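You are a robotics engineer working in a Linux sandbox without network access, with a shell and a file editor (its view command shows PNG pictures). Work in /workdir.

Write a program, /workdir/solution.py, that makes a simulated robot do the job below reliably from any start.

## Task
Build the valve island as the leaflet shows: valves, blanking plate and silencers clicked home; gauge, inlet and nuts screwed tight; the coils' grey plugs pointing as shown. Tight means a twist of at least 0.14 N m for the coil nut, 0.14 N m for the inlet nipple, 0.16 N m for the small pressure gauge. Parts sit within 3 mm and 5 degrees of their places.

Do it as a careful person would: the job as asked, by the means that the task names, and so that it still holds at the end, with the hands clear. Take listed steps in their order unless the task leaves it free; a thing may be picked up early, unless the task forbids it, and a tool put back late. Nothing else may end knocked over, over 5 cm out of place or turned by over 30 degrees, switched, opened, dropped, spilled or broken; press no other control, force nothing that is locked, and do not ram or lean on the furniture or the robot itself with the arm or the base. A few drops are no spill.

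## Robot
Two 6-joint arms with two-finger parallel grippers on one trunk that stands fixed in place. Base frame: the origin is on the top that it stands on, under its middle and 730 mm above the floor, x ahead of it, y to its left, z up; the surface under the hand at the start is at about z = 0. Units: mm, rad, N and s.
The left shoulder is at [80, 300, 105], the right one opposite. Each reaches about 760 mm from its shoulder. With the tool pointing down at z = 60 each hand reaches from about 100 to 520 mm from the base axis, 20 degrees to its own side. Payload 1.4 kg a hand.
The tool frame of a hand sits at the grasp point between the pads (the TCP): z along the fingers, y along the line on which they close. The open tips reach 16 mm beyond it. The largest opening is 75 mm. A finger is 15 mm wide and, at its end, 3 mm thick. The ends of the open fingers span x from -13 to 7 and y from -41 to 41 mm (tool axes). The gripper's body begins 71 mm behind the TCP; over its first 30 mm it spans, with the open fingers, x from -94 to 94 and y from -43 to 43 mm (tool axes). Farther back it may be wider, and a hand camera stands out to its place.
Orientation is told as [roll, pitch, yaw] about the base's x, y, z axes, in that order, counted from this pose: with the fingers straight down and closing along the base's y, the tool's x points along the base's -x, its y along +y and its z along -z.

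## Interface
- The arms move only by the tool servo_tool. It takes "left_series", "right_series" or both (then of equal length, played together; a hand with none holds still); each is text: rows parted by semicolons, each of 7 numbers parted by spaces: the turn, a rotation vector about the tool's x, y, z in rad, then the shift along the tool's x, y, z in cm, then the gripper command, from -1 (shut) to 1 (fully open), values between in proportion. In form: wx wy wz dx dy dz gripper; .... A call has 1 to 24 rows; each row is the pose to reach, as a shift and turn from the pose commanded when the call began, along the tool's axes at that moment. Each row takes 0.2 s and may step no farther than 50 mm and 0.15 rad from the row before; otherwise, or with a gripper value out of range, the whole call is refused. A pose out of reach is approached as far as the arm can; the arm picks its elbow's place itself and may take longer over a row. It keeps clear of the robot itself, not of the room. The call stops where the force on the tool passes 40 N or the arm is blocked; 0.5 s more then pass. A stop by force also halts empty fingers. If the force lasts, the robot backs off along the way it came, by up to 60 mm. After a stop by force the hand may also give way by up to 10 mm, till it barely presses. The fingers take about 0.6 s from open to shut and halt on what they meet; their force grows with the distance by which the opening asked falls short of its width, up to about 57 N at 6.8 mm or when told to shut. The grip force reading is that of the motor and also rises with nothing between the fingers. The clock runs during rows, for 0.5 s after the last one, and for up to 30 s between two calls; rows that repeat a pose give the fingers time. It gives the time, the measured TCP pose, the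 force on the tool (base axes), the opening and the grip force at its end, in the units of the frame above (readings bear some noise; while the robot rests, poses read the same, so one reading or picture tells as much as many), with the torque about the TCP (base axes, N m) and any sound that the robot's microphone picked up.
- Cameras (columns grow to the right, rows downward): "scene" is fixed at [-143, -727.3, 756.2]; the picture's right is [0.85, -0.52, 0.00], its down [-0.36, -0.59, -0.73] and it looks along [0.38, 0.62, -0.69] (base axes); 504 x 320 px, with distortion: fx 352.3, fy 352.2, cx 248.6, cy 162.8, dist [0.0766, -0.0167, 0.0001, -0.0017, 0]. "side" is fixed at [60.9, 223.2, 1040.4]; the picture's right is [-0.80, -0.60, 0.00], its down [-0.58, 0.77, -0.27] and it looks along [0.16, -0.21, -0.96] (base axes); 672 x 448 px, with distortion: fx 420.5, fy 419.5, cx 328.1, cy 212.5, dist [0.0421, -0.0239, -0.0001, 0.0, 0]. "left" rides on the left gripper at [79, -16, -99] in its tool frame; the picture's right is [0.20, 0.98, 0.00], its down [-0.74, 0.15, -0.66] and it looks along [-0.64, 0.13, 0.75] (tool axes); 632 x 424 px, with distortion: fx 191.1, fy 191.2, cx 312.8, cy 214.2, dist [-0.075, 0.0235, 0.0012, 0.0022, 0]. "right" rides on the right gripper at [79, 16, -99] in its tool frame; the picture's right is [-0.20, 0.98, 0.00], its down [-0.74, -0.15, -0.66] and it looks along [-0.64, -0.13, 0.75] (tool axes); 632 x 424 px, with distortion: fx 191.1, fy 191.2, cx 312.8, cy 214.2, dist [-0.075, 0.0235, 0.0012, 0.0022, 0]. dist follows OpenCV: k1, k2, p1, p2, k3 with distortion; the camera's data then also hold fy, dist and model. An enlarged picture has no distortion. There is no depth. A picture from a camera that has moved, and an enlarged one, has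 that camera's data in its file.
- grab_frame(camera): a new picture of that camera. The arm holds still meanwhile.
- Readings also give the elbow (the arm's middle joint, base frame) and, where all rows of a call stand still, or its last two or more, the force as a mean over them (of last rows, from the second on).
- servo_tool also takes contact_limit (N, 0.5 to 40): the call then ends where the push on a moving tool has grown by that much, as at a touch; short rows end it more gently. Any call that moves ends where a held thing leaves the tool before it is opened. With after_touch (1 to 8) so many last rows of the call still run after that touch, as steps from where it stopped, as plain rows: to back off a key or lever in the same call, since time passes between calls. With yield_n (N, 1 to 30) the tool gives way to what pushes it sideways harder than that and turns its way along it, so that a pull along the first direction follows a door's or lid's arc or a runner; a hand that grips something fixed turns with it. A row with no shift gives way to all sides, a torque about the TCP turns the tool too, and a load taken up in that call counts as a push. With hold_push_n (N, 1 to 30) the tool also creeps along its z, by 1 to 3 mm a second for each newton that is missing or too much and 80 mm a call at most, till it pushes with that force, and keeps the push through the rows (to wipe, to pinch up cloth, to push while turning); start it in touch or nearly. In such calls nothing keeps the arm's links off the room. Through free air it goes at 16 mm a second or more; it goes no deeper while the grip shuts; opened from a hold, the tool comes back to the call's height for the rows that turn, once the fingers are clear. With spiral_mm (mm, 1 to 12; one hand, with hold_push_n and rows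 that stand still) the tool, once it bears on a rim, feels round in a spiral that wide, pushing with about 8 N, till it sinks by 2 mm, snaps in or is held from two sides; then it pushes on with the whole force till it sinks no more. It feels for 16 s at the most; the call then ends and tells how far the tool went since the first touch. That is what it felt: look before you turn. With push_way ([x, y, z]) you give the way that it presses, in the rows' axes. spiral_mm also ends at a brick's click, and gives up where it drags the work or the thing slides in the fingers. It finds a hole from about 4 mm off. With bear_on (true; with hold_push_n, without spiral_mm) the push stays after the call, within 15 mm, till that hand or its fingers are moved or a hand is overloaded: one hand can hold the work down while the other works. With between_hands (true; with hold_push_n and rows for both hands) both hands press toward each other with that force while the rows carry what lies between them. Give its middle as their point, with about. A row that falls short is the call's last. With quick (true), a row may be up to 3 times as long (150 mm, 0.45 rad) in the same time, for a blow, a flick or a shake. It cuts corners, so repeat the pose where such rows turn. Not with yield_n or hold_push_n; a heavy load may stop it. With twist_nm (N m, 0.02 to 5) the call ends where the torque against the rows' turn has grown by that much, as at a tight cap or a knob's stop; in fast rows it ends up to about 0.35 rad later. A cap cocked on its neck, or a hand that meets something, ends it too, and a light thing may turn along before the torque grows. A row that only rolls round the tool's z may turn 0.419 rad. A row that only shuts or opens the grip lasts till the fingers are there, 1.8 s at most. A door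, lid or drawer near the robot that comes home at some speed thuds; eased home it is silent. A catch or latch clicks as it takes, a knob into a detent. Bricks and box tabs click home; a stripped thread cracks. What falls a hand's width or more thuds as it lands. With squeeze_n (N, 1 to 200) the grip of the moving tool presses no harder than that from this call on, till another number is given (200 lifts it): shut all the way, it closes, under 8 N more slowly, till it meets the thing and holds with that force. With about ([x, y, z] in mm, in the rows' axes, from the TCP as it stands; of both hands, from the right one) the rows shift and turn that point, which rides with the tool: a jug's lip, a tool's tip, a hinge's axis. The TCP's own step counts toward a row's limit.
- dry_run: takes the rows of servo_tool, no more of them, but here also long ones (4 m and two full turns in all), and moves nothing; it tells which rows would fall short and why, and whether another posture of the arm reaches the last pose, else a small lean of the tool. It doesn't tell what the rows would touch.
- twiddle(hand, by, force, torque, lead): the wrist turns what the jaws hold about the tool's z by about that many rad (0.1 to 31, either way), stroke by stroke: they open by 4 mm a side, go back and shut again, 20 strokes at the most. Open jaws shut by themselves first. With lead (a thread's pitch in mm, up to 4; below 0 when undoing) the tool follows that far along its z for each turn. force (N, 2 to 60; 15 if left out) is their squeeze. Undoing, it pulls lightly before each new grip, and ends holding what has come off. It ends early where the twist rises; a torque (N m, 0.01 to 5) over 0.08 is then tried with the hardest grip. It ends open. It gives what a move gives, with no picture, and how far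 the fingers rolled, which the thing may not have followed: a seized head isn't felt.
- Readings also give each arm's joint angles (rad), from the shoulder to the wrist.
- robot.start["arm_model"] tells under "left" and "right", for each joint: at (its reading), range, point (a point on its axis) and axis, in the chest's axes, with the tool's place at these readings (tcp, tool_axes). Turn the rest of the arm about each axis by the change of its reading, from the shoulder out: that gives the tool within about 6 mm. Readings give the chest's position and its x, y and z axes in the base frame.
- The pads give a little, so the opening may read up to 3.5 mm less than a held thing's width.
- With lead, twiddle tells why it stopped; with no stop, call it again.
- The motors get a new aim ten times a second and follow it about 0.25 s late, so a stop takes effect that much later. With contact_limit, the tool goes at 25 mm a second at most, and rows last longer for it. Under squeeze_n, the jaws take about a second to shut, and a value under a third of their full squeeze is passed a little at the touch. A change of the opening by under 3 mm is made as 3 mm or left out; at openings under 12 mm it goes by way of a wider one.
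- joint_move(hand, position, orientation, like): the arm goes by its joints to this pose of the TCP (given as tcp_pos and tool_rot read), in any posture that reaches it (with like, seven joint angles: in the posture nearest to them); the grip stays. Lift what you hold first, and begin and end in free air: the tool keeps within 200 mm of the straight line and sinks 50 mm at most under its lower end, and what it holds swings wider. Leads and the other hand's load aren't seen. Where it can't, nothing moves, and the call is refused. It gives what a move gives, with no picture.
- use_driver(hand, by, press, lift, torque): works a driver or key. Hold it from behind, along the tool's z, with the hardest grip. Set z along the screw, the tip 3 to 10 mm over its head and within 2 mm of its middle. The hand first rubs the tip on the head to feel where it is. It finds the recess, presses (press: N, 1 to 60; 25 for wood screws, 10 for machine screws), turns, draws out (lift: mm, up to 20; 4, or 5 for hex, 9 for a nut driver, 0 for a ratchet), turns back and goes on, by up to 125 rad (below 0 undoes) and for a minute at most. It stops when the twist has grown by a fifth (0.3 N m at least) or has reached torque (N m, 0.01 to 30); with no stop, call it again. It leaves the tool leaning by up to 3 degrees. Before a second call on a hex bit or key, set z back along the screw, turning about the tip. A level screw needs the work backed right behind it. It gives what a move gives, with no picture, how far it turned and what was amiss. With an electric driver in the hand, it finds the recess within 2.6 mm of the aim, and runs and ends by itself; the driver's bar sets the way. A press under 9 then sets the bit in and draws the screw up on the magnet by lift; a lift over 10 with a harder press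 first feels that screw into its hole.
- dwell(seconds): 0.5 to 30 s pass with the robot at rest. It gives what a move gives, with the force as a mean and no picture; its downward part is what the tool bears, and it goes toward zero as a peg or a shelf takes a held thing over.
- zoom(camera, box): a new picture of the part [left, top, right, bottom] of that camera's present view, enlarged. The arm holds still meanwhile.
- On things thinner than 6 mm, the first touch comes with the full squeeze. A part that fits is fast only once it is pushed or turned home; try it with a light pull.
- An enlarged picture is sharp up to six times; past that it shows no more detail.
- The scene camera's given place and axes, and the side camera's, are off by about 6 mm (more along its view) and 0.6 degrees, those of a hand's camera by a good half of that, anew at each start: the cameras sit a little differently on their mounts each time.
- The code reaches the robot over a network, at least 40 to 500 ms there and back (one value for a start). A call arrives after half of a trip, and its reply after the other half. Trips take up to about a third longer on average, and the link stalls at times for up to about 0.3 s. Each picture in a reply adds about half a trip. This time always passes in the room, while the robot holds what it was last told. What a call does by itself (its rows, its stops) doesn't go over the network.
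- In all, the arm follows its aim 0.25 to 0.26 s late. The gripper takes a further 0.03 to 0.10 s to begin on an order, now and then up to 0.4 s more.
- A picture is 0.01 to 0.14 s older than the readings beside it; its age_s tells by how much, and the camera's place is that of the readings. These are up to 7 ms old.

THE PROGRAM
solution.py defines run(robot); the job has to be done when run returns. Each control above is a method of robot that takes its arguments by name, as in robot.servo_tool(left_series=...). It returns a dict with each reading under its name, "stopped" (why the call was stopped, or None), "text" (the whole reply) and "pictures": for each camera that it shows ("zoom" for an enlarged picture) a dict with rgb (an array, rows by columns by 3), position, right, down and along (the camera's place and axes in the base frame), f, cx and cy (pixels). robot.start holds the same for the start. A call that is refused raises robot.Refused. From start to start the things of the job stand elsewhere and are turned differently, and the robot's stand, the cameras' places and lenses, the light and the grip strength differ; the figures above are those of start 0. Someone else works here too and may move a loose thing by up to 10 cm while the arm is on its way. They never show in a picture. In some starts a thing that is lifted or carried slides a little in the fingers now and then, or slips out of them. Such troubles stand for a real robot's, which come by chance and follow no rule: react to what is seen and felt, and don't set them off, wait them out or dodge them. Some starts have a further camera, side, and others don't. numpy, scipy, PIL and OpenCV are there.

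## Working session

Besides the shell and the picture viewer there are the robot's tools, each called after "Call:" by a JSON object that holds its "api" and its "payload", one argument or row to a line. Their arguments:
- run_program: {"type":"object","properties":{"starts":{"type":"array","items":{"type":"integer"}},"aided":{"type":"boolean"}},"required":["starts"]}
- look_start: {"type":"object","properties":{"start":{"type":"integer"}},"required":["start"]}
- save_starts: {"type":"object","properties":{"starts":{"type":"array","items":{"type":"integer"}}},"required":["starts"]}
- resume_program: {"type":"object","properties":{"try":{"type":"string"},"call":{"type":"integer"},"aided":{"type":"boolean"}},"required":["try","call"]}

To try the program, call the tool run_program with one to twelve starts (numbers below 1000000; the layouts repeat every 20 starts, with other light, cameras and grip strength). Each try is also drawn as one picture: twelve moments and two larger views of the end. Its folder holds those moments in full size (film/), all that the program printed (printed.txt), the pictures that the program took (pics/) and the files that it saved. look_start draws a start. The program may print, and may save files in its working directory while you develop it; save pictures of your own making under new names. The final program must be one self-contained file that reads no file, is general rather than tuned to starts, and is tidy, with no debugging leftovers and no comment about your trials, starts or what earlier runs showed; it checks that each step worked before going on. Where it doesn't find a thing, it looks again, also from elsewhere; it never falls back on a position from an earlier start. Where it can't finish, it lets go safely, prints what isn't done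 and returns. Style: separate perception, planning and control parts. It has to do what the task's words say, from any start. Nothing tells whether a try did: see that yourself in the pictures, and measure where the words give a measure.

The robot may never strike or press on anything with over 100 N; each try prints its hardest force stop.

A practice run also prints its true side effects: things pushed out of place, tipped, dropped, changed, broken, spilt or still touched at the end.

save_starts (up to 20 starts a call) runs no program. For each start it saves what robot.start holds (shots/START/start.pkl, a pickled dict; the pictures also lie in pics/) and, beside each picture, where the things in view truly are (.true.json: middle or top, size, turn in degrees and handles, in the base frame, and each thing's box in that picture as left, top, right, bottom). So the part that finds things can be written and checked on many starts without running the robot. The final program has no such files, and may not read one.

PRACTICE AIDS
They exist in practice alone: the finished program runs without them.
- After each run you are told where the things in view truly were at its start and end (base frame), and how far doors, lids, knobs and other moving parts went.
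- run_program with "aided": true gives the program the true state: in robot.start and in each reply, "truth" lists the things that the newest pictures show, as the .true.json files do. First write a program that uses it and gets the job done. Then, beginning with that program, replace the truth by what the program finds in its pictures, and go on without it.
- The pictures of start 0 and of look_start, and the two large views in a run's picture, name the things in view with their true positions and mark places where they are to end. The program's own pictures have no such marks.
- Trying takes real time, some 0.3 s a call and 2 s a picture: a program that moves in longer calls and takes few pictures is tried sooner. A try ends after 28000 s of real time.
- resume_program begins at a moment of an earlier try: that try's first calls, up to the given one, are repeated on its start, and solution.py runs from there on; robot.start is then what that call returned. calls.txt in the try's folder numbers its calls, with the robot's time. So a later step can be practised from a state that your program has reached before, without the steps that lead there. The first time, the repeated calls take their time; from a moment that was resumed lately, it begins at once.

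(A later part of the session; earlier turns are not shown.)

```bash
cd /workdir && cat src/50_space.py src/55_grasps.py
```

```text
# ======================================================================================
# Planning: free space, paths and viewpoints
# ======================================================================================

class Relief:
    """The heights of what stands on the table, for asking how clear of it points are."""

    CELL, CORNER, SIZE = 1.5, np.array([-150.0, -780.0]), (620, 1040)
    RADII = (0, 1.5, 3, 4.5, 7.5, 12, 21, 45)

    def __init__(self, things):
        heights = np.zeros(self.SIZE, np.float32)
        for shape, place in things:
            for solid in shape.solids:
                self.raise_to(heights, solid, place)
        self.layers = [heights]
        for inner, outer in zip(self.RADII, self.RADII[1:]):
            width = 2 * round((outer - inner) / self.CELL) + 1
            brush = cv2.getStructuringElement(cv2.MORPH_ELLIPSE, (width, width))
            self.layers.append(cv2.dilate(self.layers[-1], brush))
        self.layers = np.array(self.layers).reshape(len(self.RADII), -1)

    def cells(self, points):
        return np.rint((points[..., :2] - self.CORNER) / self.CELL).astype(np.int32).clip(
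            0, np.array(self.SIZE) - 1)

    def raise_to(self, heights, solid, place):
        cells = self.cells(carry(place, solid.corners))
        (x0, y0), (x1, y1) = cells.min(0), cells.max(0) + 1
        grid = np.moveaxis(np.mgrid[x0:x1, y0:y1], 0, -1) * self.CELL + self.CORNER
        top, bottom = np.full(grid.shape[:2], np.inf), np.full(grid.shape[:2], -np.inf)
        for *normal, offset in solid.planes @ inverse(place):
            level = (0.5 * np.hypot(*normal[:2]) - offset - grid @ normal[:2]) / (normal[2] or 1e-9)
            top, bottom = (np.minimum(top, level), bottom) if normal[2] >= 0 else (top, np.maximum(bottom, level))
        patch = heights[x0:x1, y0:y1]
        patch[:] = np.where(top >= bottom, np.maximum(patch, top), patch)

    def height(self, points, layer=0):
        cells = self.cells(points)
        return self.layers[layer][cells[..., 0] * self.SIZE[1] + cells[..., 1]]

    def clearance(self, points):
        """The least clearance within each set of points, up to 21 mm; below 0 when inside."""
        cells = self.cells(points)
        index = cells[..., 0] * self.SIZE[1] + cells[..., 1]
        over = [(points[..., 2] - layer[index]).min(-1) for layer in self.layers[:-1]]
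        sideways = [np.maximum(gap, radius) for gap, radius in zip(over[1:], self.RADII)]
        return np.min([over[0], *sideways], 0).clip(None, self.RADII[-2])


@cache
def hand_points(gap, side):
    """Points on the fingers' ends, on the rest of the hand, and the hand's corners."""
    shape = hand_shape(gap, side)
    ends = np.r_[Shape(finger_solids(gap), spacing=4.0).points, shape.corners]
    rest = np.r_[shape.points, shape.corners, shape.surface(120)[0]]
    return ends[ends[:, 2] > -14], rest[rest[:, 2] <= -14], shape.corners


def distance_to_rod(points, start, end):
    span, points = (end - start)[..., None, :], points - start[..., None, :]
    share = ((points * span).sum(-1) / (span * span).sum(-1)).clip(0, 1)
    return norm(points - share[..., None] * span).min(-1)


def limbs_clear(arm, joints, gap, relief):
    """Whether the limbs keep off the room, and the hand off its own arm."""
    frames = link_frames(arm.foot, joints)
    shoulder, elbow, wrist, knuckle = (frame[..., :3, 3] for frame in frames[:4])
    limbs = np.stack([knuckle, knuckle - 60 * frames[3][..., :3, 0], wrist, elbow,
                      (wrist + elbow) / 2, (shoulder + elbow) / 2], -2)
    hand = carry(frames[-1], hand_points(int(np.ceil(gap)), arm.side)[2])
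    return (((limbs[..., 2] - relief.height(limbs, -1)).min(-1) > 50)
            & (distance_to_rod(hand, shoulder, elbow) > 60)
            & (distance_to_rod(hand, arm.foot, arm.foot + SHOULDER * Z) > 80))


def room_for(arm, joints, gap, relief, load=None):
    """The clearance of the fingers' ends, and of the rest of the hand with the load's points."""
    ends, rest, _ = hand_points(int(np.ceil(gap)), arm.side)
    tools = arm.tool_at(joints)
    rest = relief.clearance(carry(tools, rest if load is None else np.r_[rest, load]))
    return (relief.clearance(carry(tools, ends)),
            np.where(limbs_clear(arm, joints, gap, relief), rest, np.minimum(rest, -10)))


def folded(heading):
    """A posture with the hand high and near the arm's foot."""
    return np.array([heading, -0.3, 1.6, 1.45, 0.0, 0.0])


def hover_over(arm, tool, relief, least, room, load=None):
    """Joints for a clear pose over the tool's; it leans outward where the arm needs that."""
    across = unit(np.cross(tool[:3, 3] - arm.foot, Z))
    rises, leans = grid_of(least + np.array([0, 10, 20, 35, 50, 70]), [0, 0.08, 0.16, 0.25, 0.4]).reshape(-1, 2).T
    joints = arm.joints_for(pose(position=tool[:3, 3] + rises[:, None] * Z) @ turn(across, leans) @ pose(tool[:3, :3]))
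    joints = joints[joint_margin(joints) > 0.02]
    if len(joints):
        return joints[np.minimum(np.minimum(*room_for(arm, joints, arm.opening, relief, load)), room).argmax()]


def tour(postures, start):
    """The postures' indices in an order that keeps the ways short."""
    left, order = list(range(len(postures))), []
    while left:
        order.append(left.pop(norm(postures[left] - start).argmin()))
        start = postures[order[-1]]
    return order


def spread_out(points, count, first=0):
    """The indices of points that lie far from each other."""
    chosen, distances = [first], norm(points - points[first])
    while len(chosen) < min(count, len(points)):
        chosen.append(distances.argmax())
        distances = np.minimum(distances, norm(points - points[chosen[-1]]))
    return chosen


def plan_path(arm, goal, relief, load=None):
    """Joints from the arm's aim to the goal, by way of higher postures where needed."""
    def detour(joints, kind, size):
        if kind == "raise":
            return joints + size * np.array([0, -0.55, -0.15, 0, 0, 0])
        return joints + size * (folded(joints[0]) - joints) * [1, 1, 1, 1, 1, 0]

    def room(path):
        return np.minimum(*room_for(arm, path, arm.gap, relief, load))

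    start, best = arm.aim, (-np.inf, None)
    at_start, at_goal = room(np.array([start, goal]))
    ways = [("raise", 0), ("raise", 0.25), ("raise", 0.5), ("fold", 0.5), ("raise", 1), ("fold", 1)]
    for first, second in sorted(np.ndindex(len(ways), len(ways)), key=sum):
        corners = np.array([start, detour(start, *ways[first]), detour(goal, *ways[second]), goal])
        corners[1:3] = corners[1:3].clip(JOINT_LOW + 0.03, JOINT_HIGH - 0.03)
        path = np.concatenate([np.linspace(a, b, 2 + int(np.abs(b - a).max() / 0.04))
                               for a, b in zip(corners, corners[1:])])
        travelled = np.r_[0, np.cumsum(np.abs(np.diff(path, axis=0)) @ [400, 400, 400, 240, 170, 100])]
        needed = np.minimum.reduce([np.full(len(path), 20.0), at_start - 1 + travelled / 10,
                                    at_goal - 1 + (travelled[-1] - travelled) / 10])
        spare = (room(path) - needed).min()
        if spare > best[0]:
            best = spare, path
        if spare >= 0:
            break
    return best[1] if best[0] > -8 else None


def viewpoints(arm, target, distance, relief, slants=(0.3, 0.6, 0.9), load=None):
    """Clear postures whose camera sees the target past the fingers, and the lines of sight."""
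    sights = np.array([turn(Z, bearing)[:3, :3] @ [np.sin(slant), 0, np.cos(slant)]
                       for slant in slants for bearing in circle_steps(12)])
    looking = np.array([aligning(Z, -sight) for sight in sights])
    looking[:, :3, 3] = target + distance * sights
    cameras = (looking[:, None, None] @ turn(Z, circle_steps(16))[:, None]
               @ turn(X, [-0.2, -0.55]))
    joints = arm.joints_for(cameras.reshape(-1, 4, 4) @ inverse(arm.mount))
    sights = np.repeat(sights, 32, 0)
    fine = joint_margin(joints) > 0.1
    joints, sights = joints[fine], sights[fine]
    fine = tilt_of(arm.tool_at(joints) @ TOOL_DOWN) < 1.15
    joints, sights = joints[fine], sights[fine]
    fine = np.minimum(*room_for(arm, joints, arm.gap, relief, load)) >= 20
    return joints[fine], sights[fine]
# ======================================================================================
# Planning: grasps, and the way of a part to its seat
# ======================================================================================

TIP = 16.0                 # the fingers end this far beyond the TCP
LIFT = 30.0                # straight way above each grasp
PAD = grid_of(np.arange(-7, 4.1, 1), [0.0], np.arange(-2, TIP + 0.1, 1.5)).reshape(-1, 3)


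@dataclass
class Grasps:
    tools: np.ndarray                 # the tool's poses in the part's frame
    widths: np.ndarray
    costs: np.ndarray

    def __getitem__(self, chosen):
        return Grasps(self.tools[chosen], self.widths[chosen], self.costs[chosen])


@cache
def grasps_of(kind):
    """All grasps whose pads lie well on the part while the rest of the hand keeps off it."""
    shape, found = kind.shape, []
    turns = (turn(Y, circle_steps(48))[:, None] @ turn(Z, [0, np.pi])).reshape(-1, 4, 4)
    for point, direction, width in kind.grips:
        sets = shift(*point) @ aligning(Y, direction) @ turns[:, None] @ shift(0, 0, np.array([3.5, 7, 11]) - TIP)
        tools = sets.reshape(-1, 4, 4)
        touch = np.min([(shape.depth(carry(tools, PAD + side * (width / 2 - 0.5) * Y)) > 0).mean(1)
                        for side in (1, -1)], 0)
        ends, rest, _ = hand_points(int(width) + 3, 1)
        fingers = np.r_[ends[::2], rest[norm(rest) < 70], PAD[::3] + (width / 2 + 1) * Y,
                        PAD[::3] - (width / 2 + 1) * Y]
        fine = touch > 0.1
        fine[fine] = shape.depth(carry(tools[fine], fingers)).max(1) < 0
        cost = 0.25 / touch[fine] + norm(point - shape.centre) / 25
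        found.append((tools[fine], np.full(len(cost), width), cost))
    return Grasps(*map(np.concatenate, zip(*found)))


def suits(seat, tools):
    """Whether grasps, in the frame of the part at its seat, can take it home."""
    lean = np.pi - tilt_of(tools)
    return (lean <= seat.lean + 0.01) & ((norm(tools[..., :2, 3]) < 0.1) | (seat.way != "screw"))


def opening_for(width, play):
    return min(width + 2 * play, OPEN)


def strain(arm, tools, widths, relief, rise=LIFT, play=5.0):
    """A cost for holding the open hand at each pose and rising from it; endless where it can't."""
    joints = arm.joints_for(tools)
    margin = np.minimum(joint_margin(joints), joint_margin(arm.joints_for(moved(tools, rise * Z))))
    costs = np.full(len(tools), np.inf)
    for width in np.unique(widths):
        these = np.flatnonzero((widths == width) & (margin > 0.03))
        these = these[over_table(tools[these], width)]
        for chunk in np.array_split(these, 1 + len(these) // 500):
            ends, rest = room_for(arm, joints[chunk], opening_for(width, play), relief)
            fine = (ends >= 1.2) & (rest >= 2.5)
            costs[chunk[fine]] = 3 / ends[fine] + 6 / rest[fine] + 0.12 / margin[chunk[fine]]
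    return costs


def over_table(tools, width):
    """Whether the open hand stays above z = 0."""
    corners = hand_points(int(width) + 10, 1)[2]
    return (tools[:, 2, :3] @ corners.T).min(1, initial=1e3) + tools[:, 2, 3] > 1.2


@dataclass
class Stances:
    """The ways to set a kind down at the origin."""

    released: np.ndarray              # its poses as the fingers open, some of them tipped
    settled: np.ndarray               # its poses afterwards
    free: np.ndarray                  # for each: the grasps that keep the hand off the table
    left: np.ndarray                  # for each: the regrasps that are needed after the next pick


def grounded(shape, places):
    return moved(places, -carry(places, shape.corners)[..., 2].min(-1)[..., None] * Z)


@cache
def stances_for(seat):
    kind, grasps = seat.kind, grasps_of(seat.kind)
    rests = np.array([aligning(up, Z) @ turn(Z, angle) for up in kind.stands for angle in
                      (circle_steps(min(kind.shape.folds, 24)) if abs(up[2]) < 0.99 else [0])])
    rests = grounded(kind.shape, rests @ inverse(shift(*kind.shape.centre)))
    released, owner = list(rests), list(range(len(rests)))
    for index, rest in enumerate(rests if kind.slack else []):
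        corners = carry(rest, kind.shape.corners)
        soles = corners[corners[:, 2] < 1]
        for way in (X, -X, Y, -Y):
            edge = pose(position=way * (soles @ way).max())
            tipped = edge @ turn(np.cross(Z, way), [kind.slack / 2, kind.slack]) @ inverse(edge) @ rest
            released += list(grounded(kind.shape, tipped))
            owner += [index] * 2
    free = np.zeros((len(released), len(grasps.widths)), bool)
    for width in np.unique(grasps.widths):
        these = grasps.widths == width
        free[:, these] = [over_table(place @ grasps.tools[these], width) for place in released]
    wanted, left = fitting(seat), np.full(len(rests), 9)
    for count in range(3):
        left[(free[:len(rests)] & wanted).any(1) & (left == 9)] = count
        wanted = free[left[owner] <= count].any(0)
    return Stances(np.array(released), rests[owner], free, left[owner])


@cache
def fitting(seat):
    return np.any([suits(seat, way @ grasps_of(seat.kind).tools) for way in seat.turns], 0)


@dataclass
class Move:
    """One pick and put."""

    arm: object
    part: Thing
    grasp: np.ndarray
    width: float
    play: float                       # between each open finger and the part
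    goal: np.ndarray                  # the part's pose as the fingers open
    rest: np.ndarray                  # its pose afterwards
    seat: Seat
    cost: float


class Planner:
    """Plans for one part in the scene as it stands."""

    def __init__(self, scene, part, seat, reliefs):
        self.scene, self.part, self.seat, self.reliefs = scene, part, seat, reliefs
        self.grasps = grasps_of(part.kind)

    def picks(self, arm, place, chosen=slice(None), play=5.0):
        """The indices of the grasps that can take the part from a pose, and their costs."""
        indices = np.arange(len(self.grasps.widths))[chosen]
        grasps = self.grasps[indices]
        costs = grasps.costs + strain(arm, place @ grasps.tools, grasps.widths, self.reliefs[arm], play=play)
        order = np.argsort(costs)[:np.isfinite(costs).sum()]
        return indices[order], costs[order]

    def homeward(self, arm, indices, costs, play):
        """The best of these grasps for the seat, as a move."""
        seat = self.seat
        turned = seat.turns[:, None] @ self.grasps.tools[indices]
        ways, picks = np.nonzero(suits(seat, turned))
        first = np.argsort(costs[picks] + RANDOM.random(len(picks)) * 0.3)[:1500]
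        ways, picks = ways[first], picks[first]
        tools = self.scene.manifold.place @ seat.centred @ turned[ways, picks]
        totals = (costs[picks] + 1.5 * (np.pi - tilt_of(tools)) * (seat.lean < 0.5)
                  + strain(arm, tools, self.grasps.widths[indices[picks]], self.reliefs[arm],
                           seat.travel + 8, 3.5))
        if not np.isfinite(totals).any():
            return None
        best = totals.argmin()
        index, goal = indices[picks[best]], self.scene.manifold.place @ seat.centred @ seat.turns[ways[best]]
        return Move(arm, self.part, self.grasps.tools[index], self.grasps.widths[index], play, goal, goal,
                    seat, totals[best])

    def direct(self, place, arms, play=5.0):
        moves = [self.homeward(arm, *self.picks(arm, place, fitting(self.seat), play), play) for arm in arms]
        return min(filter(None, moves), key=lambda move: move.cost, default=None)

    def free_spots(self, arm):
        """Level, empty places within easy reach, the roomiest and nearest first."""
        relief = self.reliefs[arm]
        spots = grid_of(np.arange(170, 440, 15.0), np.arange(-480, 481, 15.0), [0.0]).reshape(-1, 3)
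        spots[:, 2] = relief.height(spots)
        rim = spots[:, None] + np.c_[ring(2 * self.part.shape.radius, 8), np.zeros(8)]
        out = norm(spots - arm.foot)
        fine = ((spots[:, 2] <= BOARD_TOP + 1) & (relief.height(spots, -1) <= BOARD_TOP + 1) & (out > 220)
                & (out < 400) & (np.abs(relief.height(rim) - spots[:, 2:]).max(1) < 1))
        spots = spots[fine]
        if len(self.scene.clutter):
            spots = spots[cKDTree(self.scene.clutter[:, :2]).query(spots[:, :2], [4])[0][:, 0] > 35]
        rim = spots[:, None] + np.c_[np.r_[ring(130, 12), ring(220, 16)], np.zeros(28)]
        crowd = (relief.height(rim, 6) > 25).mean(1)
        way = norm(spots - self.part.centre) + norm(spots - self.scene.manifold.centre)
        spots, chosen = spots[np.argsort(4 * crowd + way / 500)], []
        for spot in spots:
            if all(norm(spot - other) > 50 for other in chosen):
                chosen.append(spot)
        return np.reshape(chosen[:8], (-1, 3))

    def stagings(self, arm, play):
        """Moves that set the part down again, the most promising first."""
        indices, costs = self.picks(arm, self.part.place, play=play)
        stances, spots = stances_for(self.seat), self.free_spots(arm)
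        stance, pick = np.nonzero(stances.free[:, indices])
        if not len(pick) or not len(spots):
            return []
        lean = np.pi - tilt_of(stances.released[stance] @ self.grasps.tools[indices[pick]])
        tipped = tilt_of(stances.released @ inverse(stances.settled))
        worth = costs[pick] + 0.7 * lean + 5 * tipped[stance] + 0.2 * RANDOM.random(len(pick))
        moves = []
        for left in np.unique(stances.left[stance])[:2]:
            these = np.flatnonzero(stances.left[stance] == left)
            tries = RANDOM.choice(these[np.argsort(worth[these])[:150]], 2000)
            spot = RANDOM.integers(len(spots), size=(2, len(tries))).min(0)
            onto = on_table(*spots[spot, :2].T, RANDOM.random(len(tries)) * 2 * np.pi, spots[spot, 2])
            goals, grasps = onto @ stances.released[stance[tries]], self.grasps[indices[pick[tries]]]
            totals = (worth[tries] + 0.1 * spot + 8 * left
                      + strain(arm, goals @ grasps.tools, grasps.widths, self.reliefs[arm]))
            moves += [Move(arm, self.part, grasps.tools[k], grasps.widths[k], play, goals[k],
                           onto[k] @ stances.settled[stance[tries[k]]], None, totals[k])
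                      for k in np.argsort(totals)[:80] if np.isfinite(totals[k])]
        return moves

    def plan(self, arms, play):
        """Straight to the seat if that goes well, else to a place from which it does."""
        best = self.direct(self.part.place, arms, play)
        if best and best.cost < 9:
            return best
        moves = sorted((move for arm in arms for move in self.stagings(arm, play)), key=lambda move: move.cost)
        moves = [moves[k] for k in self.part.shape.unlike(np.reshape([move.rest for move in moves], (-1, 4, 4)), 8, 25)]
        for count, move in enumerate(moves):
            then = self.direct(move.rest, arms)
            move.cost += then.cost if then else 20
            best = move if best is None or move.cost < best.cost else best
            if count >= 5 and then and then.cost < 7:
                break
        return best


def berth_costs(places, scene, arms):
    """How awkward it is to build on the manifold at these poses."""
    costs = np.zeros(len(places))
    for kind, far in ((NUT_KIND, 360), (COIL_KIND, 400), (NIPPLE_KIND, 410), (GAUGE_KIND, 410)):
        parts = np.mean([part.centre for part in scene.parts if part.kind is kind] or [[0, 0, 0]], 0)
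        foot = min(arms, key=lambda arm: norm(arm.foot - parts)).foot
        seats = carry(places, [seat.at for seat in SEATS if seat.kind is kind])[..., :2]
        out = norm(seats - foot[:2])
        costs += (np.clip(out - far, 0, None) + np.clip(230 - out, 0, None)
                  + np.clip(135 - norm(seats), 0, None)).max(1)
    return costs


def plan_slide(scene, reliefs):
    """A way to slide the manifold to where both arms work well on it: arm, grasp and its poses."""
    start = levelled(scene.manifold.place)
    x, y, yaw = *start[:2, 3], yaw_of(start)
    goals = grid_of(np.arange(200, 321, 15), np.arange(-110, 61, 15), np.arange(-1.6, 1.61, 0.16)).reshape(-1, 3)
    changes = goals - [x, y, 0]
    costs = berth_costs(on_table(*(goals + [0, 0, yaw]).T), scene, list(reliefs))
    gains = berth_costs(start[None], scene, list(reliefs))[0] - costs - norm(changes * [1, 1, 100]) / 12
    grasps = (shift(0, 0, TOP + 2) @ turn(Y, np.pi + np.array([0, 0.2, -0.2, 0.4, -0.4]))[:, None]
              @ turn(Z, [0, np.pi])).reshape(-1, 4, 4)
    rim = MANIFOLD.points[MANIFOLD.points[:, 2] < 1]
    ground, share = Relief(scene.obstacles([scene.manifold])), np.linspace(0, 1, 16)[:, None]
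    for index in np.argsort(-gains)[:400]:
        if gains[index] < 8:
            break
        for early in (1, 2.5, 0.4):
            path = on_table(*([x, y, yaw] + changes[index] * share ** [1, 1, early]).T)
            heights = [ground.height(carry(path, rim), layer).max(1) > 0.5 for layer in (0, 3, 5)]
            if heights[0][1:].any() or heights[1][3:].any() or heights[2][-1]:
                continue
            tools = (path[::3, None] @ grasps).reshape(-1, 4, 4)
            strains = {arm: strain(arm, tools, np.full(len(tools), 67.0), relief).reshape(-1, len(grasps)).max(0)
                       + np.pi - tilt_of(grasps) for arm, relief in reliefs.items()}
            arm = min(strains, key=lambda arm: strains[arm].min())
            if np.isfinite(strains[arm].min()):
                return arm, grasps[strains[arm].argmin()], path
    return None
```

```bash
cd /workdir && cat src/60_arm.py src/62_cell.py
```

```text
# ======================================================================================
# Control: one arm
# ======================================================================================

OPEN = 75.0
STIFFNESS = np.array([80, 80, 80, 10, 10, 10]) * 1e3   # of each joint, N mm / rad
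FRICTION = np.array([4, 12, 8, 6, 6, 9]) * 1e-3        # by which each joint trails its aim
SHAKE = np.array([6, 16, 15, 11, 11, 9]) * 1e-3        # frees each joint from its friction
FADE = (1, 1, -0.85, -0.85, 0.7, 0.7, -0.55, -0.55, 0.4, 0.4, -0.25, -0.25, 0, 0)


def camera_pose(data):
    left, _, right = np.linalg.svd(np.array([data["right"], data["down"], data["along"]]).T)
    return pose(left @ right, data["position"])


class Setback(Exception):
    """A step went wrong; the job takes it up again from how things stand."""


class Lost(Setback):
    """A part is not where it was thought to be."""

    def __init__(self, part):
        super().__init__(f"the {part.kind.name} is not where it was")
        self.part = part


class Arm:
    """Joint values are as the motors read them; poses are true ones, as far as calibrated."""

    def __init__(self, robot, hand):
        self.robot, self.hand = robot, hand
        self.side = 1 if hand == "left" else -1
        self.base = self.foot = np.array([60.0, 300.0 * self.side, 0.0])
        self.note(robot.start)
        self.start_rates = jacobian(self.base, self.joints)[:3]
        self.aim, self.opening = self.joints.copy(), OPEN
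        self.lens = robot.start["pictures"][hand]
        self.given_mount = inverse(forward(self.base, self.joints)) @ camera_pose(self.lens)
        self.mount, self.errors = self.given_mount, np.zeros(6)
        self.gains = white_balance([self.lens["rgb"]])
        self.parking, self.heard = folded(0.2 * self.side), ""

    def note(self, reply):
        def reading(name):
            return np.array(reply[f"{self.hand}_{name}"], float)
        rotation = Rotation.from_euler("xyz", reading("tool_rot")).as_matrix()
        self.joints = backward(self.base, pose(rotation, reading("tcp_pos")) @ TOOL_DOWN)
        self.gap, self.force = float(reading("finger_gap")), reading("contact_force")
        self.reply = reply
        return reply

    @property
    def tool(self):
        return self.tool_at(self.joints)

    def tool_at(self, joints):
        return forward(self.foot, joints + self.errors)

    def joints_for(self, tools):
        return backward(self.foot, tools) - self.errors

    def play(self, rows, **options):
        """Sends joint aims, one for each fifth of a second."""
        rows = np.clip(rows, JOINT_LOW, JOINT_HIGH)
        for first in range(0, len(rows), 24):
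            part = rows[first:first + 24]
            steps = between(forward(self.foot, self.aim), forward(self.foot, part))
            grip = np.full(len(part), self.opening / OPEN * 2 - 1)
            text = "; ".join(" ".join(f"{number:.5f}" for number in row)
                             for row in np.c_[steps[:, 3:], steps[:, :3] / 10, grip])
            reply = self.note(self.robot.servo_tool(**{f"{self.hand}_series": text}, **options))
            self.heard += reply["text"]
            if "out of reach" in reply["text"]:
                reply["stopped"] = "out of reach"
            if reply["stopped"]:
                self.take_up()
                break
            self.aim = part[-1].copy()
        return reply

    def take_up(self):
        """Makes the pose that the arm has reached its aim."""
        reply = self.reply
        self.aim = self.joints.copy()
        with suppress(self.robot.Refused):
            self.note(self.robot.joint_move(
                hand=self.hand, position=list(reply[f"{self.hand}_tcp_pos"]),
                orientation=list(reply[f"{self.hand}_tool_rot"])))

    def follow(self, path, pace=35.0, hold=1, **options):
        """Goes along a dense path of joints at `pace` mm a row, easing in and out."""
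        path = np.vstack([self.aim, path])
        tools = forward(self.foot, path)
        steps = between(tools[:-1], tools[1:])
        cost = np.maximum(norm(steps[:, :3]) / pace, norm(steps[:, 3:]) / min(0.135, pace / 120))
        marks = np.r_[0, np.cumsum(cost + 1e-9)]
        count = int(np.ceil(marks[-1] + 1.5))
        speeds = np.minimum(1, np.minimum(np.arange(1, count + 1) / 2, np.arange(count, 0, -1) / 3))
        rows = np.array([np.interp(speeds.cumsum() / speeds.sum() * marks[-1], marks, column)
                         for column in path.T]).T
        return self.play(np.vstack([rows] + [rows[-1]] * hold), **options)

    def swing(self, joints, **options):
        return self.follow(np.linspace(self.aim, joints, 30), **options)

    def lead_for(self, joints, force=(0, 0, 0), torque=(0, 0, 0), point=None):
        """How far the aim has to lead these joints for a force at a point, and a torque (N mm)."""
        lever = np.zeros(3) if point is None else point - self.tool_at(joints)[:3, 3]
        load = np.r_[force, np.cross(lever, force) + torque]
        return jacobian(self.foot, joints + self.errors).T @ load / STIFFNESS

    def trace(self, tools, pace=12.0, lead=0.0, **options):
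        """Goes through tool poses from where the arm is, with each joint led by its friction."""
        path = np.vstack([self.joints, self.joints_for(tools)])
        path = path[np.isfinite(path).all(1)]
        recent = path[1:] - path[np.maximum(np.arange(1, len(path)) - 4, 0)]
        if len(recent):
            return self.follow(path[1:] + FRICTION * np.tanh(recent / 0.0015) + lead, pace, **options)

    def glide(self, tool, pace=12.0, **options):
        start = self.tool
        return self.trace(start @ as_pose(np.linspace(0, 1, 13)[1:, None] * between(start, tool)), pace, **options)

    def settle(self, tool, within=0.7, point=(0, 0, 0), lead=0.0):
        """Brings a point of the tool close to where it is at that pose."""
        bias = np.zeros(6)
        for _ in range(3):
            if norm(carry(self.tool, point) - carry(tool, point)) < within:
                break
            goal = self.joints_for(tool)
            self.swing(goal + lead + bias, pace=12.0, hold=0)
            self.shake()
            bias += 0.6 * (goal - self.joints)

    def relax(self):
        """Takes the aim back to where the arm is, so that it presses on nothing."""
        return self.swing(self.joints.copy(), pace=10.0)

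    def shake(self, size=1.0):
        """Rocks the joints about their aim, ever less, so that they come to rest close to it."""
        return self.play(self.aim + size * np.outer(FADE, SHAKE))

    def set_opening(self, opening, **options):
        self.opening = float(np.clip(opening, 0, OPEN))
        return self.play([self.aim] * 2, **options)

    def shoot(self, point=None, span=60.0, box=None):
        """A picture of `span` mm to each side of a point, or of a box of the camera's view."""
        camera = self.tool @ self.mount
        width, height = self.lens["rgb"].shape[1::-1]
        if box is None:
            local = carry(inverse(camera), point)
            slope = local[:2] / max(local[2], 20)
            bend = 1 + np.polyval([self.lens["dist"][1], self.lens["dist"][0], 0], min(slope @ slope, 2))
            middle = slope * bend * self.lens["f"] + [self.lens["cx"], self.lens["cy"]]
            half = np.clip(span * self.lens["f"] * norm(local) / max(local[2], 20) ** 2, 36, 200)
            half = np.array([1.5, 1]) * 2 * round(half / 2)
            middle = np.rint(middle).clip(half, [width, height] - half)
            box = (*(middle - half), *(middle + half))
        data = self.robot.zoom(camera=self.hand, box=[int(edge) for edge in box])["pictures"]["zoom"]
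        picture = Picture(data, camera, self.gains)
        picture.arm, picture.joints, picture.data = self, self.joints.copy(), data
        picture.in_front = [(hand_in_view(round(self.gap, 1)), inverse(self.mount))]
        return picture
# ======================================================================================
# Control: both arms in the scene; looking round
# ======================================================================================

NEAR_BOX, WIDE_BOX = (130, 0, 490, 240), (66, 0, 566, 332)


class Cell:
    def __init__(self, robot):
        self.arms = [Arm(robot, "left"), Arm(robot, "right")]
        self.scene = Scene(self.arms)

    def other(self, arm):
        return self.arms[arm is self.arms[0]]

    def relief(self, arm, without=()):
        idle = self.other(arm)
        return Relief([*self.scene.obstacles(without), (PARKED_ARM, on_table(*idle.foot[:2], idle.parking[0]))])

    def park(self, arm):
        if norm(arm.aim - arm.parking) > 0.05:
            self.travel(arm, arm.parking, self.relief(arm))

    def go(self, arm, joints, relief, load=None):
        self.park(self.other(arm))
        self.travel(arm, joints, relief, load)

    def travel(self, arm, joints, relief, load=None):
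        path = None if joints is None else plan_path(arm, joints, relief, load)
        if path is None:
            raise Setback("there is no free way")
        stopped = arm.follow(path, hold=2)["stopped"]
        if stopped:
            raise Setback(f"the {arm.hand} arm was stopped: {stopped}")

    def photograph(self, arm, postures, targets, span):
        """Yields a picture of each target, from its posture."""
        relief = self.relief(arm)
        for index in tour(np.reshape(postures, (-1, 6)), arm.aim):
            with suppress(Setback):
                self.go(arm, postures[index], relief)
                yield arm.shoot(targets[index], span)

    def first_look(self, arm, aside):
        """Finds the camera on the hand; then pictures of the middle of the table and of the room."""
        def lookout(heading, out, height, lean, box):
            place = on_table(*arm.foot[:2], -arm.side * heading) @ shift(out, 0, height)
            arm.swing(arm.joints_for(place @ turn(Y, -lean) @ TOOL_DOWN), hold=2)
            return arm.shoot(box=box)

        arm.swing(folded(-0.2 * arm.side), hold=2)
        fingers = []
        for opening in (20, OPEN):
            arm.set_opening(opening)
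            fingers.insert(0, (arm.shoot(carry(arm.tool, [0, 0, -8]), 42), arm.gap))
        arm.mount = find_mount(fingers, arm.given_mount)
        pictures = [lookout(0.95 - aside, 215, 200, aside, NEAR_BOX), lookout(0.7, 250, 230, 0.35 + aside, WIDE_BOX),
                    lookout(aside, 230, 230, 0.2, WIDE_BOX)]
        arm.swing(arm.parking)
        arm.gains = white_balance([arm.lens["rgb"], *(picture.rgb for picture in pictures)])
        for picture in pictures:
            picture.gains = arm.gains
        return pictures

    def find_room(self):
        """Finds the manifold and the furniture, roughly; returns the calibration begun with that."""
        scene = self.scene
        for arm in self.arms:
            arm.swing(arm.parking)
        for aside in (0.0, 0.15, -0.1):
            pictures = [self.first_look(arm, aside) for arm in self.arms]
            fits = [find_manifold(own[0]) for own in pictures]
            best = max(fits, key=lambda fit: fit.share)
            if best.share < 0.55:
                continue
            scene.manifold, calibration = Thing(MANIFOLD, levelled(best.place)), Calibration(self.arms)
            for own, fit in zip(pictures, fits):
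                if fit is best or (fit.share > 0.65 and MANIFOLD.apart(fit.place, best.place) < 90):
                    calibration.add(own[0], scene.manifold, fit)
            calibration.solve()
            if self.find_furniture([picture for own in pictures for picture in own[1:]]):
                return calibration, [picture for own in pictures for picture in own[1:]]
        raise Setback("the manifold and the boards are not in sight")

    def find_furniture(self, pictures):
        scene = self.scene
        for picture in pictures:
            picture.camera = picture.arm.tool_at(picture.joints) @ picture.arm.mount
        boards = [find_board(arm.side, [picture for picture in pictures if picture.arm is arm])
                  for arm in self.arms]
        if all(boards):
            scene.boards, scene.table = boards, find_table(boards, pictures)
            scene.leaflet = find_leaflet(pictures) or scene.leaflet
        return all(boards)

    def calibrate(self, arm, calibration):
        """Looks at the manifold from postures that differ as much as can be."""
        manifold, relief, postures, targets = self.scene.manifold, self.relief(arm), [], []
        for x, distance in grid_of([-60, 60], [200, 270]).reshape(-1, 2):
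            target = carry(manifold.place, [x, 0, TOP])
            found, _ = viewpoints(arm, target, distance, relief, (0.2, 0.5, 0.8))
            postures, targets = [*postures, *found], targets + [target] * len(found)
        chosen = spread_out(np.array(postures) * [2, 2, 2, 1.5, 1.5, 1], 10)
        for picture in self.photograph(arm, np.array(postures)[chosen], np.array(targets)[chosen], 90):
            fit = find_manifold(picture, manifold.place)
            if fit.share > 0.6:
                calibration.add(picture, manifold, fit)
                calibration.solve()

    def survey(self, arm, targets, views=2):
        """Wide pictures of places on the table, each from unlike sides."""
        relief, postures, aims = self.relief(arm), [], []
        for target in targets:
            found, sights = viewpoints(arm, target, 270, relief, (0.25, 0.5, 0.75))
            for bearing in RANDOM.random() * np.pi + circle_steps(views) if len(found) else ():
                wanted = unit(Z + 0.55 * turn(Z, bearing)[:3, 0])
                postures.append(found[(norm(sights - wanted) + 0.05 * np.abs(found[:, 5])).argmin()])
                aims.append(target)
        return list(self.photograph(arm, postures, aims, 125))

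    def survey_all(self):
        x, y, _ = np.mean([board.place[:3, 3] for board in self.scene.boards], 0)
        return [picture for arm in self.arms for picture in self.survey(
            arm, grid_of(x + np.array([-85, 95]), y + arm.side * np.array([100, 240, 380, 500]), [10]).reshape(-1, 3))]

    def explore(self):
        """Calibrates both arms and finds everything on the table."""
        scene = self.scene
        calibration, wide = self.find_room()
        for arm in self.arms:
            self.calibrate(arm, calibration)
        self.find_furniture(wide)
        pictures = self.survey_all()
        for picture, board in product(pictures + wide, scene.boards):
            fit = fit_edges(board.shape, board.place, [picture], (5, 3, 1.5, 0.8), information(8, 0.03))
            if fit.length > 400 and fit.share > 0.55:
                calibration.add(picture, board, fit)
        calibration.solve()
        for picture in pictures:
            picture.camera = picture.arm.tool_at(picture.joints) @ picture.arm.mount
        scene.update(pictures)
        scene.unexplored = []
```

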